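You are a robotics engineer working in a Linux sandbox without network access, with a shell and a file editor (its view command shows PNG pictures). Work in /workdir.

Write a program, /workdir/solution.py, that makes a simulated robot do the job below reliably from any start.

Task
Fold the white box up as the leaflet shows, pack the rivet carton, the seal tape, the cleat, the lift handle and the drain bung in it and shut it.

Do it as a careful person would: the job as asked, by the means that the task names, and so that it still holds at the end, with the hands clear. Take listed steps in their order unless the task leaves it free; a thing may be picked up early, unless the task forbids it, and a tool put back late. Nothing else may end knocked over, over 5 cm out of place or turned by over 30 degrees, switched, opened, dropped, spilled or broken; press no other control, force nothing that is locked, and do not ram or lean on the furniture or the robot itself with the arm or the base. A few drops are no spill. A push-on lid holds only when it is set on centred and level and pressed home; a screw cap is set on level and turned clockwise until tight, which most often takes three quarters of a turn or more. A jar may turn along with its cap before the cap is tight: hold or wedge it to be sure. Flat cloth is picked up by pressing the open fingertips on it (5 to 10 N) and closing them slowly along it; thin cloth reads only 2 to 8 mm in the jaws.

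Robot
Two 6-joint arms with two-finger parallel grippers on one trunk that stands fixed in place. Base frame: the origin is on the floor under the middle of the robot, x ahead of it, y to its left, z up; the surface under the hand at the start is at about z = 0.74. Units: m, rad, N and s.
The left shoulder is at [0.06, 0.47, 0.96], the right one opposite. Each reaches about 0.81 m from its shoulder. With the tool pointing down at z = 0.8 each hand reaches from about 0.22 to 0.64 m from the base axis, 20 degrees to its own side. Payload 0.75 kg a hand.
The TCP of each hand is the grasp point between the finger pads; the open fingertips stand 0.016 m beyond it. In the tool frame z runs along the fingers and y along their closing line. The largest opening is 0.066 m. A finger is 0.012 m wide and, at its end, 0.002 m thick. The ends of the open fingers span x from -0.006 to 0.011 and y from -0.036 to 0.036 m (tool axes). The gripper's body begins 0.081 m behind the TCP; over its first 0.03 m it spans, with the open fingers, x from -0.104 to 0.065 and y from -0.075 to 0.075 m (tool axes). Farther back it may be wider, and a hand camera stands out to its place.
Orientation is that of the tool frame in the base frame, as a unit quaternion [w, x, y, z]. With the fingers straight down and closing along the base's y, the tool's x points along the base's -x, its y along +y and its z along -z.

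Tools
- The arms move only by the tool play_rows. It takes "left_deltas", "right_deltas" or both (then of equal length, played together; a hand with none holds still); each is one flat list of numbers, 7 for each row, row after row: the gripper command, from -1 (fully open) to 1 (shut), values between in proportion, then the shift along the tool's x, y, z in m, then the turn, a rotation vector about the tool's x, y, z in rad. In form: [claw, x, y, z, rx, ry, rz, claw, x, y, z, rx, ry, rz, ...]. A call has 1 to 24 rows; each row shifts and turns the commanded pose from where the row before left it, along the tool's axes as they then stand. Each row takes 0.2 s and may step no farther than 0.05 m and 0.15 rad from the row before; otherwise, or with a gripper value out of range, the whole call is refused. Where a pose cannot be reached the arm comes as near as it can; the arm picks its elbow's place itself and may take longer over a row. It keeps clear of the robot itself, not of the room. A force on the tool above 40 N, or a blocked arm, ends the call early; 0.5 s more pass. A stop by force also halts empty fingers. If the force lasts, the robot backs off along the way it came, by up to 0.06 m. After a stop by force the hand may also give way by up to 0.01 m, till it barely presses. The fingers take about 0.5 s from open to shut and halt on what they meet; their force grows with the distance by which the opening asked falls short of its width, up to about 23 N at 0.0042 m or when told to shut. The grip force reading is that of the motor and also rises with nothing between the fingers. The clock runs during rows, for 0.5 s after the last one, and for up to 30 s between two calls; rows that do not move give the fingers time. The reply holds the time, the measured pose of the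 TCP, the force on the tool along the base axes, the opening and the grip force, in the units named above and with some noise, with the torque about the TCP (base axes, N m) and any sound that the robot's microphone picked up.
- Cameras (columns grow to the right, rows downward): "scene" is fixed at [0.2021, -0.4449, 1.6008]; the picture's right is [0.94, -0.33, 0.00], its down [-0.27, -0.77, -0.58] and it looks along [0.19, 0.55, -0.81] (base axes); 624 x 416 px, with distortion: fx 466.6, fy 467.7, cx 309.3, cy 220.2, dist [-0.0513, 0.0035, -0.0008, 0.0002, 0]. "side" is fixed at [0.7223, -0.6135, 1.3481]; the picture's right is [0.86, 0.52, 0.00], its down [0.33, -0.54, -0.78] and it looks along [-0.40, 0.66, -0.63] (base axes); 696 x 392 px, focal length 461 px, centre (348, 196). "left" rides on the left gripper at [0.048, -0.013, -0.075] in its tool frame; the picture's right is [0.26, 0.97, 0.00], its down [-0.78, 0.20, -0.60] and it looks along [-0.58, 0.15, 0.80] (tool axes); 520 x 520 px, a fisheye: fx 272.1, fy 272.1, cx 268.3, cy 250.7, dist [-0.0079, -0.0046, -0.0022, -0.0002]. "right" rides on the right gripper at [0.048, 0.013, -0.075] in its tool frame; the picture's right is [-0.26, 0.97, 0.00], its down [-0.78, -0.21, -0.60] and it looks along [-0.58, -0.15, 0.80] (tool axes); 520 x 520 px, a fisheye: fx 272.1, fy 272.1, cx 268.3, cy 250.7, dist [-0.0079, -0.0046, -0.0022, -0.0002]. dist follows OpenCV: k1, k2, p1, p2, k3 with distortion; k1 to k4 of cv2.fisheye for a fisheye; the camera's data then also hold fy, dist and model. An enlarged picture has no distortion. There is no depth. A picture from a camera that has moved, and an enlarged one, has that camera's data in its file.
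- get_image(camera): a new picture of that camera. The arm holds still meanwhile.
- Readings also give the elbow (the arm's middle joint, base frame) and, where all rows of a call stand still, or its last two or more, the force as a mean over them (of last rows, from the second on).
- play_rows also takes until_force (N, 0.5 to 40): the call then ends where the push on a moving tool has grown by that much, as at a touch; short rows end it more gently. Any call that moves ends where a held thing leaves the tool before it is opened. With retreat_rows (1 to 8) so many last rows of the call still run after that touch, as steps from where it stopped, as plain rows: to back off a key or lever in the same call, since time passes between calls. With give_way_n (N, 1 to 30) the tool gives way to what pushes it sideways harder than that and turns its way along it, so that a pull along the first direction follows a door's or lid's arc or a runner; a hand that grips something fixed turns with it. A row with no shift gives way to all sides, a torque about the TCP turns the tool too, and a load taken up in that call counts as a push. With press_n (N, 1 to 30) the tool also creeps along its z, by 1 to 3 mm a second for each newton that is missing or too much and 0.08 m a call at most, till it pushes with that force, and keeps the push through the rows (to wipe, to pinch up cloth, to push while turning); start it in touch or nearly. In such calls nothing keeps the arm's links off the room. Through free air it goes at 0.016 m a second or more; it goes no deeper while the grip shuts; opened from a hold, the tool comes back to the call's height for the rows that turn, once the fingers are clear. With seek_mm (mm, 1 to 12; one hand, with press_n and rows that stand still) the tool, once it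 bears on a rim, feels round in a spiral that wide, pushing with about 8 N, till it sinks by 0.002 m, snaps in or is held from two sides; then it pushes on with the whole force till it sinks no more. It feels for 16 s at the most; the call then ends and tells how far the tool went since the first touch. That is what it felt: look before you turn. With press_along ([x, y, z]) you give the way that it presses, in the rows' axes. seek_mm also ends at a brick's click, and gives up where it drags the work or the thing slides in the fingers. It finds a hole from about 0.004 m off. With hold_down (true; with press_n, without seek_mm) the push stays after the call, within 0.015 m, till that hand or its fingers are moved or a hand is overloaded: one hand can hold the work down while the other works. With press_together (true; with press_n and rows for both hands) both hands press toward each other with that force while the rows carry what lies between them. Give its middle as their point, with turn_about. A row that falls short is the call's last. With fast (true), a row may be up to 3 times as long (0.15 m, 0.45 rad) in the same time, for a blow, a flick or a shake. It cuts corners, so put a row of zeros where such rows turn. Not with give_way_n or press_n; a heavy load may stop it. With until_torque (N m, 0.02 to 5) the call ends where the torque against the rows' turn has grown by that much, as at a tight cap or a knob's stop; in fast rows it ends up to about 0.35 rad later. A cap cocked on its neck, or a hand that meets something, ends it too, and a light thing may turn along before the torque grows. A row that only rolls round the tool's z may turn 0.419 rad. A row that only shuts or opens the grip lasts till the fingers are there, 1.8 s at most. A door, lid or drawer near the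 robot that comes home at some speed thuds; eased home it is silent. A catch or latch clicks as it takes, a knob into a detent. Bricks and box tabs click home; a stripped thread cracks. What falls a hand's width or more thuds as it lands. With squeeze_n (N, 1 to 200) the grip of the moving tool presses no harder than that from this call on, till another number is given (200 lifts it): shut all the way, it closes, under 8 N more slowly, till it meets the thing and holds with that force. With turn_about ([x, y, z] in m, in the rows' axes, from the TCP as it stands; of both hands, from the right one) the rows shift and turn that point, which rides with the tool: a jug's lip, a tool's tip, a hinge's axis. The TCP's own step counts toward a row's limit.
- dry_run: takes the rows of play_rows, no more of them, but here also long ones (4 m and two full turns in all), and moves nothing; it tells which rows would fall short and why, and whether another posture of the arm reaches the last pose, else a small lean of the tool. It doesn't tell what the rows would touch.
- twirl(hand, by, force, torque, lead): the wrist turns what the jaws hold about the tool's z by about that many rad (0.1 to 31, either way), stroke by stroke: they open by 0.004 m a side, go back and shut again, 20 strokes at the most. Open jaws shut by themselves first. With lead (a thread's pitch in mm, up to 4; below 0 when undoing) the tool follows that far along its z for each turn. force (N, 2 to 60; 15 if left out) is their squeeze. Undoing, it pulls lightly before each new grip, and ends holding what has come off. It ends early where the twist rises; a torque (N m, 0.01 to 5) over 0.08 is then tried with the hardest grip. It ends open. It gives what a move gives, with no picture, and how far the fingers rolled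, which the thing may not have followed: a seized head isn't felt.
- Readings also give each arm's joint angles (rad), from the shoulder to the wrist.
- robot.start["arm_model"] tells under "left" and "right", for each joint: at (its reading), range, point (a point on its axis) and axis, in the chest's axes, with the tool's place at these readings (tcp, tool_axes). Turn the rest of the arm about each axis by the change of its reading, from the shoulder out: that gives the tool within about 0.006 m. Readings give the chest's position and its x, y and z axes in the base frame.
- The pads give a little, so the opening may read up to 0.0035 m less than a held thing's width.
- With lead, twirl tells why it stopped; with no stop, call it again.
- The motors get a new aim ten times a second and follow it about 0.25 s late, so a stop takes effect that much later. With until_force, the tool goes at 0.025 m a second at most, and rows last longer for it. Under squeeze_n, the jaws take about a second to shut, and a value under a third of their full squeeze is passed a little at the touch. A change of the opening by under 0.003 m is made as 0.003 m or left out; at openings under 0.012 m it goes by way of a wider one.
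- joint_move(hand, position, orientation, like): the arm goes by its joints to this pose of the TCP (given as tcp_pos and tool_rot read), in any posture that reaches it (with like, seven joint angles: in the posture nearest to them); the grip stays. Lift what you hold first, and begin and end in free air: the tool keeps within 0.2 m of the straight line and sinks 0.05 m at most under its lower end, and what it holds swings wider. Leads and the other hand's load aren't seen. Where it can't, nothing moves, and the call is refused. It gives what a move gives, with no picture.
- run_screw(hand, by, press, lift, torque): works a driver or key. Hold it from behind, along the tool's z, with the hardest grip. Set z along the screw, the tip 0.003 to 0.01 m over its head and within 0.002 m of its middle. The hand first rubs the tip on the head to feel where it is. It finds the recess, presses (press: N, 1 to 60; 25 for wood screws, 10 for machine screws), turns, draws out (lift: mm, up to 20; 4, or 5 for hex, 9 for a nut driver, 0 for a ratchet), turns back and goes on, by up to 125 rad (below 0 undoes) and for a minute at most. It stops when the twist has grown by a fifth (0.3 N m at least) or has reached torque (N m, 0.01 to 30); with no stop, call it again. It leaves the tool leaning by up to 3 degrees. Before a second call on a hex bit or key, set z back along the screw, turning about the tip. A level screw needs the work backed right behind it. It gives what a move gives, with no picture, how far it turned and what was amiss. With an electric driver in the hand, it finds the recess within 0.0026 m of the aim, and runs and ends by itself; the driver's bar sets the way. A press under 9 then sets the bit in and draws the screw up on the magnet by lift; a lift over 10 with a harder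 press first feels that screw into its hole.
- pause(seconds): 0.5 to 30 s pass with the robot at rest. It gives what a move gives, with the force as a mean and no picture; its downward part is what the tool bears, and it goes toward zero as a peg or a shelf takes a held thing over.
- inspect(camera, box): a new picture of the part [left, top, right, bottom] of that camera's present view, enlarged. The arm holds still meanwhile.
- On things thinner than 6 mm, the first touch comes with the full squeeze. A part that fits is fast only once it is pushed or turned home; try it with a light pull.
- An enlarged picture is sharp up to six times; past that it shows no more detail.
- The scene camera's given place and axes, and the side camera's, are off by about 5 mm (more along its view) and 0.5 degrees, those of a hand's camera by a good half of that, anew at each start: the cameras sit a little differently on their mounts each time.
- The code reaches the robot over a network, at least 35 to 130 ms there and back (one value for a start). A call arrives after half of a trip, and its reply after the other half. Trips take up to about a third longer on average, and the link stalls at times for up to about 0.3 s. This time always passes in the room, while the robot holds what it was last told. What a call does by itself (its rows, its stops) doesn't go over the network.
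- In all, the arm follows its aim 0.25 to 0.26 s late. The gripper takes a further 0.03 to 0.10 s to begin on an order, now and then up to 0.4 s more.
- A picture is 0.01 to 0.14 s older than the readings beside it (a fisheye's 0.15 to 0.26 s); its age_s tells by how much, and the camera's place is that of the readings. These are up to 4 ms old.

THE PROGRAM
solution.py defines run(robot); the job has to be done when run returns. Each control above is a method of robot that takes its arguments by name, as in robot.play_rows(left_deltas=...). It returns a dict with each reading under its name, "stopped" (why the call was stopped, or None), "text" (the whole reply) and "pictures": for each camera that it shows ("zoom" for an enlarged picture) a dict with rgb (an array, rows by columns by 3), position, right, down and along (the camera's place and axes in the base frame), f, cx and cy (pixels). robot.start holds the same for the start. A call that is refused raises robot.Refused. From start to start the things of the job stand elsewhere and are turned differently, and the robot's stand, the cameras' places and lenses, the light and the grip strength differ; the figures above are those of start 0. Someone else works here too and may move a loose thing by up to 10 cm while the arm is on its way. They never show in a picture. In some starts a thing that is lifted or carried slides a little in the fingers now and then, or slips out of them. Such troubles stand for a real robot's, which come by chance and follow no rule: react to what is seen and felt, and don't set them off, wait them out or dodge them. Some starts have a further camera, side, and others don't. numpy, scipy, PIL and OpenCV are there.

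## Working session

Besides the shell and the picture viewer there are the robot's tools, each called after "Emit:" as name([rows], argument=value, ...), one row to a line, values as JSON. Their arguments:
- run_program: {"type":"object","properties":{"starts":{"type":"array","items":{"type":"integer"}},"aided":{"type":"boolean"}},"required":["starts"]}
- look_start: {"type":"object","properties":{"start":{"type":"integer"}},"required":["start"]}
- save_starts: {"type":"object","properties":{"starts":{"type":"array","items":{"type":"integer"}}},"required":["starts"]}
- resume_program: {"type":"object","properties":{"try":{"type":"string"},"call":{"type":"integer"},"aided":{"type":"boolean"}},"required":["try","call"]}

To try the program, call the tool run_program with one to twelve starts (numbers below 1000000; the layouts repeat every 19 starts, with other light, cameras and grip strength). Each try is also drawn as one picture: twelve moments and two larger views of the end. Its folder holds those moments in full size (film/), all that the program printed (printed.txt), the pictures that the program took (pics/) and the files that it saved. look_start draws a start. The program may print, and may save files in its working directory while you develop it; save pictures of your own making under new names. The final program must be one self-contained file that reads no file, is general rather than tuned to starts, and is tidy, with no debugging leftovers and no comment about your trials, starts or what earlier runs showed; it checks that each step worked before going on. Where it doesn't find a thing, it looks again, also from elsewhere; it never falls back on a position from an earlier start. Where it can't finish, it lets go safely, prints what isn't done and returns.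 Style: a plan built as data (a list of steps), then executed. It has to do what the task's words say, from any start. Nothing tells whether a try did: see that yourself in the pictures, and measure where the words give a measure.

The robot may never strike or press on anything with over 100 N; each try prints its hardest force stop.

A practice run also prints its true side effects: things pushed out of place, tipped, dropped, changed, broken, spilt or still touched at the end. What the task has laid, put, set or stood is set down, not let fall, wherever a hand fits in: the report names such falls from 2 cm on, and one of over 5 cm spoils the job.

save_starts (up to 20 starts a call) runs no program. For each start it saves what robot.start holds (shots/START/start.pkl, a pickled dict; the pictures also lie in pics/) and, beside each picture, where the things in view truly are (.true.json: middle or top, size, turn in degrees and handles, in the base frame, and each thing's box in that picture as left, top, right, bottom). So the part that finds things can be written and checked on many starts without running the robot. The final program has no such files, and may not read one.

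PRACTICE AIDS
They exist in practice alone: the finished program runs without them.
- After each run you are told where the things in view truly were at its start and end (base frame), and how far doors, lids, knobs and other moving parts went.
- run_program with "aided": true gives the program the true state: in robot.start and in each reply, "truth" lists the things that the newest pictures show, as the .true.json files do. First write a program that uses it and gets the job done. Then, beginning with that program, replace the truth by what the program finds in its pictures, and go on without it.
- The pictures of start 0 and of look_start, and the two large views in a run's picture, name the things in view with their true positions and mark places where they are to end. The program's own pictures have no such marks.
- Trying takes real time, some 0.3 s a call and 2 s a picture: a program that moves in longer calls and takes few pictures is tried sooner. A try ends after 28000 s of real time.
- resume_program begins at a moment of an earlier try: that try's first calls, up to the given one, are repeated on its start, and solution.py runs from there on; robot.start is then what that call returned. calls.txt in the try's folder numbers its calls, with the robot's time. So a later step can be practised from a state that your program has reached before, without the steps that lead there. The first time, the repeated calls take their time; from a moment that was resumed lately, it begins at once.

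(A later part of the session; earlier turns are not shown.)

Emit:
run_program(starts=[266,269,270,272,275,277,278,280,281,284], aided=true)

```text
start 266: the program ran to its end; ended at 970 s after 538 calls; force stops 0; side effects: none; picture: runs/099_start266/film.png
truly, at the start (base frame, m): white box middle [0.323, 0.141, 0.741], turned -16.0 degrees; rivet carton middle [0.587, -0.137, 0.75], turned -1.0 degrees; white box inside top [0.323, 0.143, 0.743], turned -16.0 degrees; seal tape middle [0.674, -0.138, 0.749], turned 147.0 degrees; cleat middle [0.443, -0.148, 0.749], turned -155.0 degrees; lift handle middle [0.492, -0.263, 0.75], turned 152.0 degrees; drain bung middle [0.324, -0.156, 0.75], turned 24.0 degrees; white box front wall middle [0.294, 0.044, 0.741], turned to -0.0 degrees (shut 90.0, open 0.0); white box wall top middle [0.287, 0.017, 0.741], turned to -0.0 degrees (shut 90.0, open 0.0); white box right side middle [0.444, 0.106, 0.741], turned to 0.0 degrees (shut 90.0, open 0.0); white box right front ear middle [0.415, 0.008, 0.741], turned to -0.0 degrees (shut 90.0, open 0.0); white box inner wall middle [0.279, -0.009, 0.741], turned to -0.0 degrees (shut 90.0, open 0.0); white box back wall middle [0.351, 0.238, 0.741], turned to -0.0 degrees (shut 90.0, open 0.0); white box right back ear middle [0.472, 0.203, 0.741], turned to 0.0 degrees (shut 90.0, open 0.0); lamp rocker middle [0.37, -0.33, 0.759], turned -87.0 degrees; white box left side middle [0.202, 0.177, 0.741], turned to 0.0 degrees (shut 90.0, open 0.0)
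truly, at the end (base frame, m): white box middle [0.367, 0.063, 0.741], turned -9.0 degrees; rivet carton middle [0.397, 0.058, 0.753], turned 81.0 degrees; white box inside top [0.367, 0.064, 0.743], turned -9.0 degrees; seal tape middle [0.339, 0.04, 0.752], turned 154.0 degrees; cleat middle [0.304, 0.07, 0.752], turned -99.0 degrees; lift handle middle [0.435, 0.055, 0.753], turned -99.0 degrees; drain bung middle [0.354, 0.095, 0.753], turned 81.0 degrees; lamp rocker middle [0.37, -0.386, 0.759], turned -94.0 degrees; lamp rocker middle [0.37, -0.442, 0.759], turned -88.0 degrees; lamp rocker middle [0.37, -0.33, 0.759], turned -87.0 degrees; horn rocker middle [0.37, -0.498, 0.759], turned -92.0 degrees; power outlet barrel middle [0.455, -0.42, 0.76], turned -90.0 degrees; voltmeter middle [0.455, -0.345, 0.754], turned -86.0 degrees; main switch grip middle [0.455, -0.488, 0.756], turned -96.0 degrees; cube relay middle [0.53, -0.421, 0.758], turned -93.0 degrees; cube relay middle [0.53, -0.355, 0.758], turned -85.0 degrees
truly, parts that move: white box front wall turns from 90 (shut) to 0 (open) degrees: -0 at the start, -2.4 to 90.7 on the way, 89.4 at the end; white box wall top turns from 90 (shut) to 0 (open) degrees: -0 at the start, -0.1 to 97.3 on the way, 87.5 at the end; white box right side turns from 90 (shut) to 0 (open) degrees: 0 at the start, 0 to 147.2 on the way, 89.7 at the end; white box right front ear turns from 90 (shut) to 0 (open) degrees: -0 at the start, -25.2 to 152.4 on the way, 89.6 at the end; white box inner wall turns from 90 (shut) to 0 (open) degrees: -0 at the start, -0 to 109.7 on the way, 91.7 at the end; white box back wall turns from 90 (shut) to 0 (open) degrees: -0 at the start, -1.1 to 90.5 on the way, 87.5 at the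 end; white box right back ear turns from 90 (shut) to 0 (open) degrees: 0 at the start, -25.5 to 151.8 on the way, 90 at the end; white box left side turns from 90 (shut) to 0 (open) degrees: 0 at the start, 0 to 148.9 on the way, 90 at the end

start 269: the program ran to its end; ended at 917 s after 516 calls; force stops 0; side effects: none; picture: runs/099_start269/film.png
truly, at the start (base frame, m): white box middle [0.336, 0.142, 0.741], turned 24.0 degrees; rivet carton middle [0.4, -0.235, 0.75], turned 0.0 degrees; white box inside top [0.335, 0.144, 0.743], turned 24.0 degrees; seal tape middle [0.334, -0.148, 0.749], turned 163.0 degrees; cleat middle [0.498, -0.054, 0.749], turned -15.0 degrees; lift handle middle [0.548, -0.193, 0.75], turned 118.0 degrees; drain bung middle [0.45, -0.172, 0.75], turned -18.0 degrees; white box front wall middle [0.378, 0.05, 0.741], turned to -0.0 degrees (shut 90.0, open 0.0); white box wall top middle [0.389, 0.025, 0.741], turned to -0.0 degrees (shut 90.0, open 0.0); white box inner wall middle [0.401, 0.0, 0.741], turned to -0.0 degrees (shut 90.0, open 0.0); white box left front ear middle [0.264, -0.003, 0.741], turned to -0.0 degrees (shut 90.0, open 0.0); white box left side middle [0.221, 0.09, 0.741], turned to 0.0 degrees (shut 90.0, open 0.0); lamp rocker middle [0.32, -0.28, 0.759], turned -87.0 degrees; white box right front ear middle [0.493, 0.101, 0.741], turned to -0.0 degrees (shut 90.0, open 0.0); voltmeter middle [0.405, -0.295, 0.754], turned -86.0 degrees; white box right side middle [0.451, 0.194, 0.741], turned to 0.0 degrees (shut 90.0, open 0.0)
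truly, at the end (base frame, m): white box middle [0.333, 0.074, 0.741], turned -3.0 degrees; rivet carton middle [0.364, 0.081, 0.753], turned -91.0 degrees; white box inside top [0.333, 0.076, 0.743], turned -3.0 degrees; seal tape middle [0.311, 0.051, 0.752], turned 46.0 degrees; cleat middle [0.267, 0.081, 0.752], turned 87.0 degrees; lift handle middle [0.401, 0.07, 0.753], turned 87.0 degrees; drain bung middle [0.314, 0.104, 0.753], turned 87.0 degrees; lamp rocker middle [0.32, -0.392, 0.759], turned -88.0 degrees; horn rocker middle [0.32, -0.448, 0.759], turned -92.0 degrees; lamp rocker middle [0.32, -0.336, 0.759], turned -94.0 degrees; lamp rocker middle [0.32, -0.28, 0.759], turned -87.0 degrees; power outlet barrel middle [0.405, -0.37, 0.76], turned -90.0 degrees; main switch grip middle [0.405, -0.438, 0.756], turned -96.0 degrees; voltmeter middle [0.405, -0.3, 0.754], turned -89.0 degrees; cube relay middle [0.48, -0.371, 0.758], turned -93.0 degrees; cube relay middle [0.48, -0.305, 0.758], turned -85.0 degrees
truly, parts that move: white box front wall turns from 90 (shut) to 0 (open) degrees: -0 at the start, -2.6 to 90.7 on the way, 89.4 at the end; white box wall top turns from 90 (shut) to 0 (open) degrees: -0 at the start, -0.1 to 97.4 on the way, 90.4 at the end; white box inner wall turns from 90 (shut) to 0 (open) degrees: -0 at the start, -0 to 110.1 on the way, 88.8 at the end; white box left front ear turns from 90 (shut) to 0 (open) degrees: -0 at the start, -23 to 153.5 on the way, 89.6 at the end; white box left side turns from 90 (shut) to 0 (open) degrees: 0 at the start, 0 to 146.4 on the way, 89.2 at the end; white box right front ear turns from 90 (shut) to 0 (open) degrees: -0 at the start, -51.1 to 151.8 on the way, 89.6 at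 the end; white box right side turns from 90 (shut) to 0 (open) degrees: 0 at the start, 0 to 155.1 on the way, 90.1 at the end; white box lid flap turns from 90 (shut) to 0 (open) degrees: 0 at the start, -13.1 to 116.9 on the way, 85.8 at the end

start 270: the program ran to its end; ended at 1030 s after 580 calls; force stops 0; side effects: none; picture: runs/099_start270/film.png
truly, at the start (base frame, m): white box middle [0.484, 0.214, 0.741], turned 4.0 degrees; rivet carton middle [0.32, -0.048, 0.75], turned 129.0 degrees; white box inside top [0.484, 0.215, 0.743], turned 4.0 degrees; seal tape middle [0.55, -0.033, 0.749], turned 18.0 degrees; cleat middle [0.442, -0.042, 0.749], turned 28.0 degrees; lift handle middle [0.537, -0.129, 0.75], turned 99.0 degrees; drain bung middle [0.435, -0.125, 0.75], turned -22.0 degrees; white box left side middle [0.358, 0.205, 0.741], turned to 0.0 degrees (shut 90.0, open 0.0); white box left back ear middle [0.352, 0.306, 0.741], turned to 0.0 degrees (shut 90.0, open 0.0); white box back wall middle [0.478, 0.315, 0.741], turned to -0.0 degrees (shut 90.0, open 0.0); white box left front ear middle [0.365, 0.103, 0.741], turned to -0.0 degrees (shut 90.0, open 0.0); white box front wall middle [0.491, 0.112, 0.741], turned to -0.0 degrees (shut 90.0, open 0.0); white box left lid wing middle [0.356, 0.406, 0.741], turned to 0.0 degrees (shut 90.0, open 0.0); white box lid middle [0.472, 0.41, 0.741], turned to 0.0 degrees (shut 90.0, open 0.0); white box wall top middle [0.493, 0.085, 0.741], turned to -0.0 degrees (shut 90.0, open 0.0); white box inner wall middle [0.495, 0.057, 0.741], turned to -0.0 degrees (shut 90.0, open 0.0)
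truly, at the end (base frame, m): white box middle [0.343, 0.127, 0.741], turned -2.0 degrees; rivet carton middle [0.371, 0.132, 0.753], turned 88.0 degrees; white box inside top [0.343, 0.129, 0.743], turned -2.0 degrees; seal tape middle [0.315, 0.102, 0.752], turned 68.0 degrees; cleat middle [0.279, 0.131, 0.752], turned 89.0 degrees; lift handle middle [0.41, 0.123, 0.753], turned -93.0 degrees; drain bung middle [0.327, 0.158, 0.753], turned 87.0 degrees; horn rocker middle [0.37, -0.398, 0.759], turned -92.0 degrees; lamp rocker middle [0.37, -0.342, 0.759], turned -88.0 degrees; lamp rocker middle [0.37, -0.286, 0.759], turned -94.0 degrees; main switch grip middle [0.455, -0.388, 0.756], turned -96.0 degrees; lamp rocker middle [0.37, -0.23, 0.759], turned -87.0 degrees; power outlet barrel middle [0.455, -0.32, 0.76], turned -90.0 degrees; white box left back ear middle [0.272, 0.204, 0.766], turned to 89.4 degrees (shut 90.0, open 0.0); white box back wall middle [0.346, 0.205, 0.766], turned to 87.5 degrees (shut 90.0, open 0.0); voltmeter middle [0.455, -0.245, 0.754], turned -86.0 degrees
truly, parts that move: white box left side turns from 90 (shut) to 0 (open) degrees: 0 at the start, 0 to 146.3 on the way, 89.7 at the end; white box left back ear turns from 90 (shut) to 0 (open) degrees: 0 at the start, -22.7 to 153.6 on the way, 89.4 at the end; white box back wall turns from 90 (shut) to 0 (open) degrees: -0 at the start, -1.1 to 90.5 on the way, 87.5 at the end; white box left front ear turns from 90 (shut) to 0 (open) degrees: -0 at the start, -22.5 to 153.5 on the way, 89.6 at the end; white box front wall turns from 90 (shut) to 0 (open) degrees: -0 at the start, -2.9 to 91 on the way, 89.4 at the end; white box left lid wing turns from 90 (shut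) to 0 (open) degrees: 0 at the start, 0 to 164.1 on the way, 93 at the end; white box lid turns from 90 (shut) to 0 (open) degrees: 0 at the start, -4.7 to 93.9 on the way, 93.9 at the end; white box wall top turns from 90 (shut) to 0 (open) degrees: -0 at the start, -0.1 to 97.3 on the way, 89.5 at the end

start 272: the program ran to its end; ended at 925 s after 532 calls; force stops 0; side effects: none; picture: runs/099_start272/film.png
truly, at the start (base frame, m): white box middle [0.401, 0.099, 0.741], turned 8.0 degrees; rivet carton middle [0.508, -0.193, 0.75], turned 93.0 degrees; white box inside top [0.401, 0.1, 0.743], turned 8.0 degrees; seal tape middle [0.632, -0.188, 0.749], turned -16.0 degrees; cleat middle [0.434, -0.168, 0.749], turned -54.0 degrees; lift handle middle [0.326, -0.335, 0.75], turned -167.0 degrees; drain bung middle [0.341, -0.163, 0.75], turned -19.0 degrees; lamp rocker middle [0.37, -0.43, 0.759], turned -87.0 degrees; voltmeter middle [0.455, -0.445, 0.754], turned -86.0 degrees; cube relay middle [0.53, -0.455, 0.758], turned -85.0 degrees; lamp rocker middle [0.37, -0.486, 0.759], turned -94.0 degrees; white box left side middle [0.276, 0.082, 0.741], turned to 0.0 degrees (shut 90.0, open 0.0); power outlet barrel middle [0.455, -0.52, 0.76], turned -90.0 degrees; white box left front ear middle [0.29, -0.02, 0.741], turned to -0.0 degrees (shut 90.0, open 0.0); cube relay middle [0.53, -0.521, 0.758], turned -93.0 degrees; lamp rocker middle [0.37, -0.542, 0.759], turned -88.0 degrees
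truly, at the end (base frame, m): white box middle [0.373, 0.065, 0.741], turned -9.0 degrees; rivet carton middle [0.4, 0.06, 0.753], turned 83.0 degrees; white box inside top [0.374, 0.067, 0.743], turned -9.0 degrees; seal tape middle [0.35, 0.045, 0.752], turned 46.0 degrees; cleat middle [0.31, 0.074, 0.752], turned -98.0 degrees; drain bung middle [0.36, 0.099, 0.753], turned 81.0 degrees; lamp rocker middle [0.37, -0.43, 0.759], turned -87.0 degrees; lamp rocker middle [0.37, -0.486, 0.759], turned -94.0 degrees; lamp rocker middle [0.37, -0.542, 0.759], turned -88.0 degrees; voltmeter middle [0.455, -0.445, 0.754], turned -86.0 degrees; power outlet barrel middle [0.455, -0.52, 0.76], turned -90.0 degrees; horn rocker middle [0.37, -0.598, 0.759], turned -92.0 degrees; cube relay middle [0.53, -0.455, 0.758], turned -85.0 degrees; main switch grip middle [0.455, -0.588, 0.756], turned -96.0 degrees; cube relay middle [0.53, -0.521, 0.758], turned -93.0 degrees; white box left back ear middle [0.311, 0.149, 0.766], turned to 89.4 degrees (shut 90.0, open 0.0)
truly, parts that move: white box left side turns from 90 (shut) to 0 (open) degrees: 0 at the start, 0 to 150 on the way, 90 at the end; white box left front ear turns from 90 (shut) to 0 (open) degrees: -0 at the start, -33 to 153.4 on the way, 89.6 at the end; white box lid flap turns from 90 (shut) to 0 (open) degrees: 0 at the start, -11.5 to 117.8 on the way, 86.3 at the end; white box left lid wing turns from 90 (shut) to 0 (open) degrees: 0 at the start, 0 to 165.8 on the way, 94.8 at the end; white box lid turns from 90 (shut) to 0 (open) degrees: 0 at the start, -6.3 to 93.4 on the way, 93.4 at the end; white box back wall turns from 90 (shut) to 0 (open) degrees: -0 at the start, -1.1 to 90.5 on the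 way, 87.5 at the end; white box right back ear turns from 90 (shut) to 0 (open) degrees: 0 at the start, -28.1 to 153.7 on the way, 89.4 at the end; white box left back ear turns from 90 (shut) to 0 (open) degrees: 0 at the start, -33.4 to 155 on the way, 89.4 at the end

start 275: the program ran to its end; ended at 1391 s after 804 calls; force stops 3, the hardest at 45 N; side effects: none; picture: runs/099_start275/film.png
truly, at the start (base frame, m): white box middle [0.275, 0.279, 0.741], turned -27.0 degrees; rivet carton middle [0.364, -0.12, 0.75], turned 20.0 degrees; white box inside top [0.276, 0.28, 0.743], turned -27.0 degrees; seal tape middle [0.525, -0.033, 0.749], turned 166.0 degrees; cleat middle [0.623, 0.074, 0.749], turned -3.0 degrees; lift handle middle [0.476, 0.068, 0.75], turned 15.0 degrees; drain bung middle [0.353, 0.027, 0.75], turned 4.0 degrees; white box right back ear middle [0.433, 0.312, 0.741], turned to 0.0 degrees (shut 90.0, open 0.0); white box right side middle [0.388, 0.222, 0.741], turned to 0.0 degrees (shut 90.0, open 0.0); white box right lid wing middle [0.469, 0.405, 0.741], turned to 0.0 degrees (shut 90.0, open 0.0); white box back wall middle [0.321, 0.369, 0.741], turned to -0.0 degrees (shut 90.0, open 0.0); lamp rocker middle [0.32, -0.18, 0.759], turned -87.0 degrees; leaflet middle [0.635, 0.401, 0.873], turned -97.0 degrees; white box lid middle [0.364, 0.455, 0.741], turned to 0.0 degrees (shut 90.0, open 0.0); voltmeter middle [0.405, -0.195, 0.754], turned -86.0 degrees; lamp rocker middle [0.32, -0.236, 0.759], turned -94.0 degrees
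truly, at the end (base frame, m): white box middle [0.35, 0.197, 0.741], turned 13.0 degrees; rivet carton middle [0.38, 0.202, 0.753], turned -74.0 degrees; white box inside top [0.35, 0.199, 0.743], turned 13.0 degrees; seal tape middle [0.337, 0.169, 0.752], turned -114.0 degrees; cleat middle [0.289, 0.179, 0.752], turned 101.0 degrees; lift handle middle [0.416, 0.217, 0.753], turned 103.0 degrees; drain bung middle [0.322, 0.222, 0.753], turned 102.0 degrees; horn rocker middle [0.32, -0.348, 0.759], turned -92.0 degrees; lamp rocker middle [0.32, -0.292, 0.759], turned -88.0 degrees; main switch grip middle [0.405, -0.338, 0.756], turned -96.0 degrees; lamp rocker middle [0.32, -0.236, 0.759], turned -94.0 degrees; power outlet barrel middle [0.405, -0.27, 0.76], turned -90.0 degrees; white box back wall middle [0.333, 0.273, 0.766], turned to 87.5 degrees (shut 90.0, open 0.0); white box left back ear middle [0.261, 0.252, 0.766], turned to 89.4 degrees (shut 90.0, open 0.0); white box right back ear middle [0.406, 0.286, 0.766], turned to 89.4 degrees (shut 90.0, open 0.0); white box lid middle [0.349, 0.204, 0.79], turned to 92.9 degrees (shut 90.0, open 0.0)
truly, parts that move: white box right back ear turns from 90 (shut) to 0 (open) degrees: 0 at the start, -21.8 to 152.3 on the way, 89.4 at the end; white box right side turns from 90 (shut) to 0 (open) degrees: 0 at the start, 0 to 145.9 on the way, 89.2 at the end; white box right lid wing turns from 90 (shut) to 0 (open) degrees: 0 at the start, 0 to 167 on the way, 95.2 at the end; white box back wall turns from 90 (shut) to 0 (open) degrees: -0 at the start, -1.1 to 90.5 on the way, 87.5 at the end; white box lid turns from 90 (shut) to 0 (open) degrees: 0 at the start, -4.8 to 92.9 on the way, 92.9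 at the end; white box left back ear turns from 90 (shut) to 0 (open) degrees: 0 at the start, -18.5 to 152.6 on the way, 89.4 at the end; white box left lid wing turns from 90 (shut) to 0 (open) degrees: 0 at the start, -0.4 to 166.2 on the way, 96.3 at the end; white box left side turns from 90 (shut) to 0 (open) degrees: 0 at the start, 0 to 144.7 on the way, 89.7 at the end

start 277: the program ran to its end; ended at 1037 s after 586 calls; force stops 0; side effects: none; picture: runs/099_start277/film.png
truly, at the start (base frame, m): white box middle [0.436, 0.242, 0.741], turned 36.0 degrees; rivet carton middle [0.559, 0.044, 0.75], turned -89.0 degrees; white box inside top [0.435, 0.244, 0.743], turned 36.0 degrees; seal tape middle [0.622, -0.07, 0.749], turned -14.0 degrees; cleat middle [0.489, -0.026, 0.749], turned 74.0 degrees; lift handle middle [0.269, 0.053, 0.75], turned -88.0 degrees; drain bung middle [0.295, -0.041, 0.75], turned -7.0 degrees; lamp rocker middle [0.37, -0.23, 0.759], turned -87.0 degrees; white box left side middle [0.334, 0.168, 0.741], turned to 0.0 degrees (shut 90.0, open 0.0); white box left back ear middle [0.275, 0.249, 0.741], turned to 0.0 degrees (shut 90.0, open 0.0); white box left front ear middle [0.395, 0.085, 0.741], turned to -0.0 degrees (shut 90.0, open 0.0); white box back wall middle [0.376, 0.324, 0.741], turned to -0.0 degrees (shut 90.0, open 0.0); voltmeter middle [0.455, -0.245, 0.754], turned -86.0 degrees; lamp rocker middle [0.37, -0.286, 0.759], turned -94.0 degrees; white box front wall middle [0.496, 0.161, 0.741], turned to -0.0 degrees (shut 90.0, open 0.0); white box left lid wing middle [0.224, 0.336, 0.741], turned to 0.0 degrees (shut 90.0, open 0.0)
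truly, at the end (base frame, m): white box middle [0.425, 0.156, 0.741], turned 9.0 degrees; rivet carton middle [0.455, 0.158, 0.753], turned 100.0 degrees; white box inside top [0.425, 0.158, 0.743], turned 9.0 degrees; seal tape middle [0.41, 0.131, 0.752], turned 164.0 degrees; cleat middle [0.362, 0.145, 0.752], turned -80.0 degrees; lift handle middle [0.493, 0.171, 0.753], turned 99.0 degrees; drain bung middle [0.398, 0.185, 0.753], turned 98.0 degrees; horn rocker middle [0.37, -0.398, 0.759], turned -92.0 degrees; lamp rocker middle [0.37, -0.342, 0.759], turned -88.0 degrees; lamp rocker middle [0.37, -0.286, 0.759], turned -94.0 degrees; main switch grip middle [0.455, -0.388, 0.756], turned -96.0 degrees; lamp rocker middle [0.37, -0.23, 0.759], turned -87.0 degrees; power outlet barrel middle [0.455, -0.32, 0.76], turned -90.0 degrees; white box left back ear middle [0.341, 0.217, 0.766], turned to 89.4 degrees (shut 90.0, open 0.0); voltmeter middle [0.455, -0.245, 0.754], turned -86.0 degrees; white box back wall middle [0.413, 0.233, 0.766], turned to 87.6 degrees (shut 90.0, open 0.0)
truly, parts that move: white box left side turns from 90 (shut) to 0 (open) degrees: 0 at the start, 0 to 148.3 on the way, 89.7 at the end; white box left back ear turns from 90 (shut) to 0 (open) degrees: 0 at the start, -27.8 to 154.3 on the way, 89.4 at the end; white box left front ear turns from 90 (shut) to 0 (open) degrees: -0 at the start, -27.7 to 152.3 on the way, 89.6 at the end; white box back wall turns from 90 (shut) to 0 (open) degrees: -0 at the start, -1 to 90.5 on the way, 87.6 at the end; white box front wall turns from 90 (shut) to 0 (open) degrees: -0 at the start, -3.1 to 91.5 on the way, 89.4 at the end; white box left lid wing turns from 90 (shut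) to 0 (open) degrees: 0 at the start, 0 to 166.8 on the way, 94.8 at the end; white box lid flap turns from 90 (shut) to 0 (open) degrees: 0 at the start, -14.4 to 116.8 on the way, 85.3 at the end; white box lid turns from 90 (shut) to 0 (open) degrees: 0 at the start, -7.8 to 94.4 on the way, 94.4 at the end

start 278: the program ran to its end; ended at 932 s after 517 calls; force stops 0; side effects: none; picture: runs/099_start278/film.png
truly, at the start (base frame, m): white box middle [0.414, 0.212, 0.741], turned 1.0 degrees; rivet carton middle [0.304, -0.219, 0.75], turned -29.0 degrees; white box inside top [0.414, 0.214, 0.743], turned 1.0 degrees; seal tape middle [0.539, -0.081, 0.749], turned -146.0 degrees; cleat middle [0.554, -0.271, 0.749], turned 38.0 degrees; lift handle middle [0.353, -0.049, 0.75], turned 119.0 degrees; drain bung middle [0.443, -0.11, 0.75], turned -19.0 degrees; white box left front ear middle [0.29, 0.107, 0.741], turned to -0.0 degrees (shut 90.0, open 0.0); white box front wall middle [0.416, 0.111, 0.741], turned to -0.0 degrees (shut 90.0, open 0.0); white box wall top middle [0.417, 0.083, 0.741], turned to -0.0 degrees (shut 90.0, open 0.0); white box left side middle [0.288, 0.21, 0.741], turned to 0.0 degrees (shut 90.0, open 0.0); white box inner wall middle [0.418, 0.056, 0.741], turned to -0.0 degrees (shut 90.0, open 0.0); lamp rocker middle [0.37, -0.33, 0.759], turned -87.0 degrees; voltmeter middle [0.455, -0.345, 0.754], turned -86.0 degrees; white box left back ear middle [0.286, 0.311, 0.741], turned to 0.0 degrees (shut 90.0, open 0.0); lamp rocker middle [0.37, -0.386, 0.759], turned -94.0 degrees
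truly, at the end (base frame, m): white box middle [0.349, 0.097, 0.741], turned -12.0 degrees; rivet carton middle [0.378, 0.089, 0.753], turned -101.0 degrees; white box inside top [0.35, 0.099, 0.743], turned -12.0 degrees; seal tape middle [0.32, 0.079, 0.752], turned -73.0 degrees; cleat middle [0.285, 0.111, 0.752], turned 78.0 degrees; drain bung middle [0.334, 0.129, 0.753], turned 79.0 degrees; lamp rocker middle [0.37, -0.386, 0.759], turned -94.0 degrees; lamp rocker middle [0.37, -0.442, 0.759], turned -88.0 degrees; lamp rocker middle [0.37, -0.33, 0.759], turned -87.0 degrees; horn rocker middle [0.37, -0.498, 0.759], turned -92.0 degrees; power outlet barrel middle [0.455, -0.42, 0.76], turned -90.0 degrees; voltmeter middle [0.455, -0.345, 0.754], turned -86.0 degrees; main switch grip middle [0.455, -0.488, 0.756], turned -96.0 degrees; white box left back ear middle [0.291, 0.184, 0.766], turned to 89.4 degrees (shut 90.0, open 0.0); cube relay middle [0.53, -0.421, 0.758], turned -93.0 degrees; cube relay middle [0.53, -0.355, 0.758], turned -85.0 degrees
truly, parts that move: white box left front ear turns from 90 (shut) to 0 (open) degrees: -0 at the start, -32.1 to 153.9 on the way, 89.6 at the end; white box front wall turns from 90 (shut) to 0 (open) degrees: -0 at the start, -1.5 to 90.6 on the way, 89.4 at the end; white box wall top turns from 90 (shut) to 0 (open) degrees: -0 at the start, -0.1 to 97.4 on the way, 88.1 at the end; white box left side turns from 90 (shut) to 0 (open) degrees: 0 at the start, 0 to 149.7 on the way, 89.7 at the end; white box inner wall turns from 90 (shut) to 0 (open) degrees: -0 at the start, -0 to 110.5 on the way, 91 at the end; white box left back ear turns from 90 (shut) to 0 (open) degrees: 0 at the start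, -32.6 to 154.6 on the way, 89.4 at the end; white box left lid wing turns from 90 (shut) to 0 (open) degrees: 0 at the start, -1.4 to 166 on the way, 95 at the end; white box back wall turns from 90 (shut) to 0 (open) degrees: -0 at the start, -1 to 90.5 on the way, 87.5 at the end

start 280: the program ran to its end; ended at 1076 s after 600 calls; force stops 0; side effects: none; picture: runs/099_start280/film.png
truly, at the start (base frame, m): white box middle [0.423, 0.274, 0.741], turned -19.0 degrees; rivet carton middle [0.64, 0.09, 0.75], turned 65.0 degrees; white box inside top [0.423, 0.276, 0.743], turned -19.0 degrees; seal tape middle [0.5, 0.009, 0.749], turned 42.0 degrees; cleat middle [0.401, -0.061, 0.749], turned -170.0 degrees; lift handle middle [0.431, -0.177, 0.75], turned 175.0 degrees; drain bung middle [0.539, -0.12, 0.75], turned -26.0 degrees; white box front wall middle [0.39, 0.178, 0.741], turned to -0.0 degrees (shut 90.0, open 0.0); white box back wall middle [0.455, 0.37, 0.741], turned to -0.0 degrees (shut 90.0, open 0.0); white box right side middle [0.542, 0.234, 0.741], turned to 0.0 degrees (shut 90.0, open 0.0); white box wall top middle [0.382, 0.152, 0.741], turned to -0.0 degrees (shut 90.0, open 0.0); white box left side middle [0.303, 0.315, 0.741], turned to 0.0 degrees (shut 90.0, open 0.0); white box right front ear middle [0.51, 0.137, 0.741], turned to -0.0 degrees (shut 90.0, open 0.0); white box right back ear middle [0.574, 0.33, 0.741], turned to 0.0 degrees (shut 90.0, open 0.0); white box inner wall middle [0.373, 0.126, 0.741], turned to -0.0 degrees (shut 90.0, open 0.0); white box left front ear middle [0.271, 0.218, 0.741], turned to -0.0 degrees (shut 90.0, open 0.0)
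truly, at the end (base frame, m): white box middle [0.327, 0.113, 0.741], turned -12.0 degrees; rivet carton middle [0.356, 0.112, 0.753], turned 78.0 degrees; white box inside top [0.328, 0.115, 0.743], turned -12.0 degrees; seal tape middle [0.298, 0.096, 0.752], turned -172.0 degrees; cleat middle [0.265, 0.131, 0.752], turned 78.0 degrees; lift handle middle [0.39, 0.099, 0.753], turned 78.0 degrees; horn rocker middle [0.42, -0.398, 0.759], turned -92.0 degrees; lamp rocker middle [0.42, -0.342, 0.759], turned -88.0 degrees; lamp rocker middle [0.42, -0.286, 0.759], turned -94.0 degrees; white box left back ear middle [0.27, 0.2, 0.766], turned to 89.4 degrees (shut 90.0, open 0.0); lamp rocker middle [0.42, -0.23, 0.759], turned -87.0 degrees; main switch grip middle [0.505, -0.388, 0.756], turned -96.0 degrees; white box back wall middle [0.343, 0.189, 0.766], turned to 87.5 degrees (shut 90.0, open 0.0); power outlet barrel middle [0.505, -0.32, 0.76], turned -90.0 degrees; white box left lid wing middle [0.234, 0.137, 0.77], turned to 93.3 degrees (shut 90.0, open 0.0); white box lid middle [0.329, 0.12, 0.789], turned to 93.9 degrees (shut 90.0, open 0.0)
truly, parts that move: white box front wall turns from 90 (shut) to 0 (open) degrees: -0 at the start, -3.2 to 90.7 on the way, 89.4 at the end; white box back wall turns from 90 (shut) to 0 (open) degrees: -0 at the start, -1 to 90.5 on the way, 87.5 at the end; white box right side turns from 90 (shut) to 0 (open) degrees: 0 at the start, 0 to 147.1 on the way, 89.2 at the end; white box wall top turns from 90 (shut) to 0 (open) degrees: -0 at the start, -0.1 to 97.4 on the way, 89.5 at the end; white box left side turns from 90 (shut) to 0 (open) degrees: 0 at the start, 0 to 148.4 on the way, 89.1 at the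 end; white box right front ear turns from 90 (shut) to 0 (open) degrees: -0 at the start, -25.1 to 152.8 on the way, 89.6 at the end; white box right back ear turns from 90 (shut) to 0 (open) degrees: 0 at the start, -25.4 to 152.9 on the way, 90.1 at the end; white box inner wall turns from 90 (shut) to 0 (open) degrees: -0 at the start, -0 to 110.6 on the way, 89.7 at the end

start 281: the program ran to its end; ended at 987 s after 569 calls; force stops 0; side effects: none; picture: runs/099_start281/film.png
truly, at the start (base frame, m): white box middle [0.329, 0.251, 0.741], turned 28.0 degrees; rivet carton middle [0.441, -0.058, 0.75], turned -123.0 degrees; white box inside top [0.328, 0.252, 0.743], turned 28.0 degrees; seal tape middle [0.401, -0.154, 0.749], turned -178.0 degrees; cleat middle [0.583, -0.077, 0.749], turned 124.0 degrees; lift handle middle [0.279, -0.141, 0.75], turned -32.0 degrees; drain bung middle [0.281, -0.037, 0.75], turned 15.0 degrees; white box front wall middle [0.376, 0.161, 0.741], turned to -0.0 degrees (shut 90.0, open 0.0); white box right front ear middle [0.488, 0.219, 0.741], turned to -0.0 degrees (shut 90.0, open 0.0); white box wall top middle [0.389, 0.136, 0.741], turned to -0.0 degrees (shut 90.0, open 0.0); leaflet middle [0.617, 0.235, 0.873], turned -85.0 degrees; white box inner wall middle [0.401, 0.112, 0.741], turned to -0.0 degrees (shut 90.0, open 0.0); white box right side middle [0.44, 0.309, 0.741], turned to 0.0 degrees (shut 90.0, open 0.0); lamp rocker middle [0.32, -0.28, 0.759], turned -87.0 degrees; white box left front ear middle [0.265, 0.101, 0.741], turned to -0.0 degrees (shut 90.0, open 0.0); white box back wall middle [0.281, 0.34, 0.741], turned to -0.0 degrees (shut 90.0, open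 0.0)
truly, at the end (base frame, m): white box middle [0.346, 0.121, 0.741], turned -5.0 degrees; rivet carton middle [0.376, 0.113, 0.753], turned -95.0 degrees; white box inside top [0.346, 0.122, 0.743], turned -5.0 degrees; seal tape middle [0.326, 0.096, 0.752], turned -93.0 degrees; cleat middle [0.282, 0.125, 0.752], turned 85.0 degrees; lift handle middle [0.413, 0.116, 0.753], turned 85.0 degrees; drain bung middle [0.329, 0.148, 0.753], turned 85.0 degrees; lamp rocker middle [0.32, -0.392, 0.759], turned -88.0 degrees; horn rocker middle [0.32, -0.448, 0.759], turned -92.0 degrees; lamp rocker middle [0.32, -0.336, 0.759], turned -94.0 degrees; lamp rocker middle [0.32, -0.28, 0.759], turned -87.0 degrees; power outlet barrel middle [0.405, -0.37, 0.76], turned -90.0 degrees; main switch grip middle [0.405, -0.438, 0.756], turned -96.0 degrees; voltmeter middle [0.405, -0.295, 0.754], turned -86.0 degrees; cube relay middle [0.48, -0.371, 0.758], turned -93.0 degrees; cube relay middle [0.48, -0.305, 0.758], turned -85.0 degrees
truly, parts that move: white box front wall turns from 90 (shut) to 0 (open) degrees: -0 at the start, -1.6 to 90.6 on the way, 89.4 at the end; white box right front ear turns from 90 (shut) to 0 (open) degrees: -0 at the start, -35.1 to 153 on the way, 89.6 at the end; white box wall top turns from 90 (shut) to 0 (open) degrees: -0 at the start, -0.1 to 97.4 on the way, 90.1 at the end; white box inner wall turns from 90 (shut) to 0 (open) degrees: -0 at the start, -0 to 110 on the way, 89 at the end; white box right side turns from 90 (shut) to 0 (open) degrees: 0 at the start, 0 to 150.5 on the way, 89.9 at the end; white box left front ear turns from 90 (shut) to 0 (open) degrees: -0 at the start, -31.1 to 154.1 on the way, 89.6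 at the end; white box back wall turns from 90 (shut) to 0 (open) degrees: -0 at the start, -1 to 90.5 on the way, 87.6 at the end; white box lid turns from 90 (shut) to 0 (open) degrees: -0 at the start, -6.9 to 94.6 on the way, 94.6 at the end

start 284: the program ran to its end; ended at 1005 s after 571 calls; force stops 0; side effects: none; picture: runs/099_start284/film.png
truly, at the start (base frame, m): white box middle [0.362, 0.187, 0.741], turned 16.0 degrees; rivet carton middle [0.283, -0.16, 0.75], turned -20.0 degrees; white box inside top [0.362, 0.188, 0.743], turned 16.0 degrees; seal tape middle [0.555, -0.169, 0.749], turned 166.0 degrees; cleat middle [0.403, -0.036, 0.749], turned -156.0 degrees; lift handle middle [0.431, -0.117, 0.75], turned -31.0 degrees; drain bung middle [0.292, -0.063, 0.75], turned 0.0 degrees; lamp rocker middle [0.37, -0.33, 0.759], turned -87.0 degrees; voltmeter middle [0.455, -0.345, 0.754], turned -86.0 degrees; lamp rocker middle [0.37, -0.386, 0.759], turned -94.0 degrees; cube relay middle [0.53, -0.355, 0.758], turned -85.0 degrees; power outlet barrel middle [0.455, -0.42, 0.76], turned -90.0 degrees; white box left front ear middle [0.27, 0.053, 0.741], turned to -0.0 degrees (shut 90.0, open 0.0); lamp rocker middle [0.37, -0.442, 0.759], turned -88.0 degrees; white box left side middle [0.241, 0.151, 0.741], turned to 0.0 degrees (shut 90.0, open 0.0); white box inner wall middle [0.407, 0.037, 0.741], turned to -0.0 degrees (shut 90.0, open 0.0)
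truly, at the end (base frame, m): white box middle [0.351, 0.131, 0.741], turned -5.0 degrees; rivet carton middle [0.381, 0.125, 0.753], turned -95.0 degrees; white box inside top [0.351, 0.133, 0.743], turned -5.0 degrees; seal tape middle [0.33, 0.108, 0.752], turned -53.0 degrees; cleat middle [0.287, 0.136, 0.752], turned -95.0 degrees; lift handle middle [0.418, 0.13, 0.753], turned 84.0 degrees; drain bung middle [0.334, 0.161, 0.753], turned 85.0 degrees; lamp rocker middle [0.37, -0.386, 0.759], turned -94.0 degrees; lamp rocker middle [0.37, -0.442, 0.759], turned -88.0 degrees; lamp rocker middle [0.37, -0.33, 0.759], turned -87.0 degrees; horn rocker middle [0.37, -0.498, 0.759], turned -92.0 degrees; power outlet barrel middle [0.455, -0.42, 0.76], turned -90.0 degrees; voltmeter middle [0.455, -0.345, 0.754], turned -86.0 degrees; main switch grip middle [0.455, -0.488, 0.756], turned -96.0 degrees; white box left back ear middle [0.284, 0.211, 0.766], turned to 89.4 degrees (shut 90.0, open 0.0); white box back wall middle [0.358, 0.208, 0.766], turned to 87.5 degrees (shut 90.0, open 0.0)
truly, parts that move: white box left front ear turns from 90 (shut) to 0 (open) degrees: -0 at the start, -27.8 to 153.1 on the way, 89.6 at the end; white box left side turns from 90 (shut) to 0 (open) degrees: 0 at the start, 0 to 148.4 on the way, 89.7 at the end; white box inner wall turns from 90 (shut) to 0 (open) degrees: -0 at the start, -0 to 110.2 on the way, 89.6 at the end; white box lid flap turns from 90 (shut) to 0 (open) degrees: 0 at the start, -9.9 to 117.3 on the way, 86.3 at the end; white box lid turns from 90 (shut) to 0 (open) degrees: 0 at the start, -5.6 to 93.3 on the way, 93.3 at the end; white box left lid wing turns from 90 (shut) to 0 (open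) degrees: 0 at the start, 0 to 165.6 on the way, 94.1 at the end; white box back wall turns from 90 (shut) to 0 (open) degrees: -0 at the start, -1 to 90.5 on the way, 87.5 at the end; white box right back ear turns from 90 (shut) to 0 (open) degrees: 0 at the start, -28 to 154.7 on the way, 90.1 at the end
```

```bash
cd /workdir; bash dev/t.sh 099; for d in runs/099_*; do echo $d $(grep -c "== snap" $d/out.txt) $(grep "seen" $d/out.txt | tail -1); done
```

```text
# 099_start266 538 take the hands away t=969.6
# 099_start269 516 take the hands away t=916.9
# 099_start270 580 take the hands away t=1030.2
?? call 129 (-7, 'the other arm', 7) fold_side>raise_side
?? call 134 (-7, 'the other arm', 1) fold_side>raise_side
!! call 266 ['stopped in row 1 (right hand): the held thing left the tool; the commanded pose is now the measured one'] stopped in row 1 (ri
# 099_start272 532 take the hands away t=924.7
# 099_start275 804 take the hands away t=1391.3
!! call 152 ['stopped in row 2 (left hand): the force on the tool passed its limit at 41 N 
TROUBLE 152 fold the far side up - stopped in row 2 (left hand): the force on the tool passed its limit at 41 N 
!! call 345 ['stopped in row 3 (left hand): the force on the tool passed its limit at 45 N 
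TROUBLE 345 raise the front wall - stopped in row 3 (left hand): the force on the tool passed its limit at 45 N 
!! call 394 ['stopped in row 4 (left hand): the force on the tool passed its limit at 44 N 
TROUBLE 394 roll the inner wall over - stopped in row 4 (left hand): the force on the tool passed its limit at 44 N 
TROUBLE 559 crease the near wing - the wing does not stay square ['crease_wing']
# 099_start277 586 take the hands away t=1037.1
TROUBLE 341 crease the far wing - the wing does not stay square ['crease_wing']
# 099_start278 517 take the hands away t=931.8
TROUBLE 315 crease the far wing - the wing does not stay square ['crease_wing']
# 099_start280 600 take the hands away t=1075.9
TROUBLE 368 crease the near wing - the wing does not stay square ['crease_wing']
# 099_start281 569 take the hands away t=987.2
# 099_start284 571 take the hands away t=1005.4
runs/099_start266 25 seen 537 119/236 back~88 lid~88 off[ 0 -3]-0 back=88 lid=93(88)
runs/099_start269 25 seen 515 156/269 back~92 lid~86 off[0 3]-0 back=88(92) flap=86 inner=89(93) lid=94(86)
runs/099_start270 25 seen 579 157/294 back~92 lid~88 off[-2 0]0 back=88(92) flap=86 lid=94(88)
runs/099_start272 25 seen 531 181/263 back~88 lid~90 off[-2 1]-0 back=88 flap=86 inner=89(93) lid=93
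runs/099_start275 25 seen 803 107/203 back~92 lid~84 off[ 3 -2]-0 back=88(92) flap=87 lid=93(84)
runs/099_start277 25 seen 585 122/220 back~88 lid~90 off[-4 2]0 back=88 lid=94(90)
runs/099_start278 25 seen 516 166/289 back~88 lid~90 off[-8 1]-0 back=88 lid=94 nbe=89
runs/099_start280 25 seen 599 101/197 back~88 lid~90 off[-4 -7]1 back=88 flap=86 lid=94
runs/099_start281 25 seen 568 116/221 back~92 lid~84 off[-1 2]1 back=88(92) flap=85 inner=89(93) lid=95(84)
runs/099_start284 25 seen 570 152/299 back~92 lid~86 off[-4 4]1 back=88(92) flap=86 lid=93(86)
```

```bash
cd /workdir && W=190 bash dev/p.sh 099_start275 130 | sed -n 1,14p; W=190 bash dev/p.sh 099_start275 330 | sed -n 1,30p; cat > /tmp/b.py <<'E'
exec(open('/workdir/dev/load.py').read())
np.set_printoptions(precision=2,suppress=True,linewidth=200)
j,L=load('099_start275')
for n in (148,149,150,151,152,341,342,343,344,345,390,391,392,393,394):
    e=L.get(n)
    if not e or 'r' not in e: continue
    j.rig.reply=e['r']
    print(n,e['hands'],(j.rig.tip('left')[:3,3]*1000).round(),j.rig.joints('left'),e['r']['left_ft_force'],e['r']['left_ft_torque'],e['r']['left_grip_width'], (e['aims']['left'][:3,3]*1000).round())
E
python3 /tmp/b.py
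```

```text
136 notch | l [127.9 -134.9 4.1] e[0.6 -5.4 4.1] F[2.6 -8.8 11.3] g50.2
!! call 137 LEFT l14
137 roll | l [111.3 -129.4 14.5] e[-5.8 1.1 -2.1] F[-4.3 3.2 34.8] g27.7
pic 138 off[-15 -9]7 tilt 1 far=18
seen 144 731/770 far~17 off[4 -2]-0 far=18
place -27 > 5 [315. 260. 2.] ['6 right joints@0']
!! call 152 ['stopped in row 2 (left hand): the force on the tool passed its limit at 41 N 
TROUBLE 152 fold the far side up - stopped in row 2 (left hand): the force on the tool passed its limit at 41 N 
pic 153 off[13 -4]-0
seen 166 1075/1189 far~16 ffe~1 fbe~0 off[4 0]-0 fbe=0 ffe=1 top=-0(4)
place -21 > 5 [315. 260. 2.] ['6 right joints@0']
seen 179 895/984 off[3 0]0
190 over | l [49.2 -11.9 19.2] e[17.4 -1.9 12.8] F[3.8 2.5 19.4] g60.1
pic 191 off[3 1]0 far=146 fbe=-22 ffe=-22
seen 335 764/1017 off[4 -1]1
!! call 345 ['stopped in row 3 (left hand): the force on the tool passed its limit at 45 N 
TROUBLE 345 raise the front wall - stopped in row 3 (left hand): the force on the tool passed its limit at 45 N 
pic 346 off[6 13]-1 front=16 inner=7 top=8
seen 358 1117/1576 front~2 off[3 0]-0 front=2 inner=1 top=1
seen 373 444/594 front~18 off[5 -1]0 front=17 inner=6 top=8
seen 380 565/726 front~50 off[4 -1]0 front=50 inner=1 top=1
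== 380 raise the front wall
place -134 > 1 [320. 147. 15.] ['2 left joints@0', '2 right joints@1']
seen 391 729/937 off[3 -2]-0
place 0 > 2 [318. 152. 13.] ['3 right things@1', '0 right joints@1']
!! call 394 ['stopped in row 4 (left hand): the force on the tool passed its limit at 44 N 
TROUBLE 394 roll the inner wall over - stopped in row 4 (left hand): the force on the tool passed its limit at 44 N 
pic 395 off[5 -4]-0
seen 407 957/1418 front~49 top~2 inner~1 off[3 -1]-0 front=49 inner=1 top=1
place 1 > 3 [317. 149. 13.] ['2 right things@1', '1 right joints@1']
seen 415 526/670 off[4 -3]-0
420 rolled | r [-4.7 -63.8 15.6] e[-4.7 6.2 3.4] F[0.4 2.3 1.2] g36.6
pic 421 off[5 -3]-0 far=90 ffe=90 front=88 inner=46 nfe=90 top=94
427 tilted | r [-1.4 -74.2 14.6] e[1.6 -0.6 1.7] F[-0.3 -2.8 4.5] g32.3
pic 428 off[7 -8]-0 inner=61 near=90
429 shut | r [-2.7 -73.5 12.4] e[0.3 0.1 -0.5] F[0.2 -1.4 6. ] g12.2
pic 430 off[6 1]-0 inner=110 top=70
?? call 436 (-3, 'right deck', 3) roll_front>pinch_front>let_go
seen 439 420/625 front~91 off[6 1]0 ffe=90(82) front=90 inner=100 nfe=90(82) top=79
== 439 roll the inner wall over
!! call 443 ['heard: click, click'] None
443 ridge | l [0. -72.1 56.6] e[0. 1.4 3.2] F[-1.3 3.9 17.9] g39.6
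pic 444 off[6 1]0 tilt 1 inner=95 top=84
446 ridge | l [-0.2 -70.8 55.6] e[-0.2 2.7 2.2] F[-1.5 2.9 25.7] g39.6
148 ['right'] [334. 318. 759.] [ 0.34  0.29  2.6   2.24  0.36 -2.74] [-0.9, 1.9, -2.7] [-0.04, -0.05, -0.08] 0.03 [338. 310. 779.]
149 ['right'] [334. 318. 759.] [ 0.34  0.29  2.6   2.24  0.36 -2.74] [0.4, 1.2, -3.4] [-0.03, -0.03, -0.1] 0.03 [338. 310. 779.]
150 ['right'] [334. 318. 759.] [ 0.34  0.29  2.6   2.24  0.36 -2.74] [-0.8, 0.7, -2.5] [-0.04, -0.05, -0.13] 0.03 [338. 310. 779.]
151 ['left', 'right'] [333. 319. 749.] [ 0.34  0.34  2.6   2.35  0.4  -2.86] [-13.9, 9.1, 33.5] [-0.14, 0.75, -0.3] 0.0304 [329. 315. 755.]
152 ['left', 'right'] [341. 315. 750.] [ 0.35  0.34  2.57  2.33  0.39 -2.82] [4.0, -1.5, -1.2] [-0.06, 0.01, 0.04] 0.0297 [390. 293. 759.]
341 ['right'] [409. 229. 823.] [ 0.62  0.44  1.74 -0.06  0.96  2.16] [-0.3, 1.8, -2.7] [-0.1, -0.04, -0.12] 0.002 [418. 222. 854.]
342 ['left'] [407. 228. 785.] [ 0.62  0.51  1.78 -0.06  0.85  2.16] [0.6, -1.0, 2.1] [-0.24, 0.12, -0.1] 0.002 [412. 226. 800.]
343 ['left'] [408. 230. 831.] [ 0.62  0.41  1.75 -0.07  0.97  2.17] [-0.8, 0.7, -3.7] [-0.03, -0.08, -0.01] 0.0297 [418. 225. 865.]
344 ['left'] [307. 282. 756.] [0.38 0.34 2.4  0.99 0.48 0.95] [0.4, -0.7, 3.9] [-0.01, 0.12, 0.03] 0.0271 [307. 289. 766.]
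345 ['left'] [306. 283. 749.] [0.37 0.37 2.4  1.05 0.47 0.87] [0.2, 1.8, 3.9] [-0.03, 0.08, 0.0] 0.0271 [304. 295. 747.]
392 ['left'] [309. 187. 756.] [0.71 0.39 2.29 1.14 0.28 1.42] [0.1, -0.7, 1.7] [0.01, 0.06, 0.01] 0.0277 [308. 193. 765.]
393 ['left'] [309. 188. 748.] [0.71 0.41 2.29 1.23 0.27 1.31] [-10.2, 12.2, 35.1] [-0.03, 0.38, -0.15] 0.0281 [302. 201. 742.]
394 ['right'] [310. 188. 749.] [0.71 0.41 2.29 1.25 0.27 1.29] [0.2, 1.4, 2.7] [-0.02, 0.14, -0.02] 0.0281 [302. 201. 742.]
```

```bash
cd /workdir && for r in 275:548 277:330 278:304 280:357; do echo "# $r"; W=170 bash dev/p.sh 099_start${r%:*} ${r#*:} | sed -n 1,14p; done; grep -h "wing |" -A2 runs/099*/out.txt | grep seen | sed -E 's/.*(.w~[0-9]+).* (.w=[0-9]+).*/\1 \2/' | tr '\n' ';'
```

```text
# 275:548
seen 550 356/682 back~37 off[4 -1]0
!! call 552 LEFT l16
553 near wing | l [-56. 192.1 93. ] e[-0. 0.1 -2. ] F[-3. -0.4 0.8] g12.5
pic 554 off[4 -2]-1 nw=166
seen 559 355/726 back~34 nw~81 off[3 2]0 tilt 1 nw=85(81)
TROUBLE 559 crease the near wing - the wing does not stay square ['crease_wing']
pic 560 off[3 2]0 tilt 1
?? call 562 (-1, 'right deck', 0) stand_back>let_go
seen 572 685/1230 back~32 nw~83 off[3 0]0 nw=85
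seen 576 402/666 off[4 -4]0 back=33 nbe=85(90)
seen 583 434/787 back~33 off[5 0]0
!! call 585 LEFT l16
586 near wing | l [-56.3 196.8 87.2] e[-0.3 -0.1 -1.4] F[-2.3 -1. 2.4] g13.2
pic 587 off[5 -1]0 nw=165
# 277:330
seen 332 400/652 back~41 off[-3 -1]-0 inner=88(93) top=93(87)
!! call 334 LEFT l17
335 far wing | l [57. 191.8 96.2] e[1.1 2.5 -2.1] F[0.5 -0.2 2.2] g13.3
pic 336 off[-3 -1]-0 fw=165
seen 341 382/616 back~37 fw~84 off[-3 -2]0 fw=94(84) inner=88(93) top=93(87)
TROUBLE 341 crease the far wing - the wing does not stay square ['crease_wing']
pic 342 off[-3 -2]0
seen 354 576/1066 back~36 fw~94 off[-2 0]-0 fw=94 inner=88(93) top=92(87)
== 354 crease the far wing
seen 358 365/593 off[-2 -2]-0 back=36 inner=88(93) top=92(87)
seen 365 379/679 back~36 off[-2 -1]-0 inner=89(93) top=92(87)
seen 374 408/704 back~38 nw~73 off[-2 1]-0 inner=89(93) nw=74 top=92(87)
== 374 fold the near wing
seen 379 366/637 back~38 off[-2 -1]0 inner=89(93) top=92(87)
# 278:304
seen 306 263/449 back~41 off[-6 0]-0
!! call 308 LEFT l17
309 far wing | l [55.7 191. 97.2] e[-0.2 2.6 -2.1] F[1.6 0.3 2.7] g13.4
pic 310 off[-7 0]-0 fw=165
seen 315 314/522 back~38 fw~87 off[-6 -1]0 fw=95(87)
TROUBLE 315 crease the far wing - the wing does not stay square ['crease_wing']
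pic 316 off[-6 -1]0
seen 328 576/1074 back~37 fw~94 off[-6 1]-0 fbe=85(90) fw=95
== 328 crease the far wing
place -20 > 6 [385. 121. 2.] ['7 left joints@1']
seen 338 558/846 off[-7 -1]-0 back=36
seen 343 486/724 off[-7 -3]-0
seen 351 382/722 back~35 off[-5 -1]-0 inner=91
seen 362 401/665 back~38 nw~72 off[-7 -1]-0 nw=75
# 280:357
seen 357 214/493 back~38 off[-4 -8]0 inner=88(93) top=93(87)
362 near wing | l [-53.9 193.1 93.9] e[2.1 0.6 -0.5] F[-2.5 -0.4 0.1] g14.1
pic 363 off[-4 -8]-1
seen 368 237/506 back~37 nw~61 off[-4 -8]-0 inner=88(93) nw=61 top=92(87)
TROUBLE 368 crease the near wing - the wing does not stay square ['crease_wing']
pic 369 off[-4 -8]-0
seen 381 575/1178 back~37 nw~60 off[-4 -6]-0 back=38 inner=88(93) nw=61 top=91(87)
seen 385 351/642 off[-2 -8]-0 inner=88(93) top=91(87)
seen 392 306/559 back~37 off[-4 -7]0
seen 401 270/517 back~38 nw~85 off[-4 -7]0 nw=78(85)
seen 406 215/482 back~38 off[-2 -9]0
!! call 408 LEFT l16
409 near wing | l [-55.9 193.1 93.6] e[-0. 0.8 -1.1] F[-3. -1.6 1.6] g13.3
pic 410 off[-3 -8]0 nw=165
fw~93 fw=94;nw~92 nw=94;fw~93 fw=94;nw~92 nw=93;fw~92 fw=93;nw~92 nw=94;fw~95 fw=96;nw~93 nw=95;fw~96 fw=96;nw~81 nw=85;nw~94 nw=96;fw~84 fw=94;nw~94 nw=96;fw~87 fw=95;nw~95 nw=96;fw~95 fw=95;nw~61 nw=61;nw~90 nw=93;fw~94 fw=95;nw~93 nw=94;fw~94 fw=95;nw~93 nw=95;
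```

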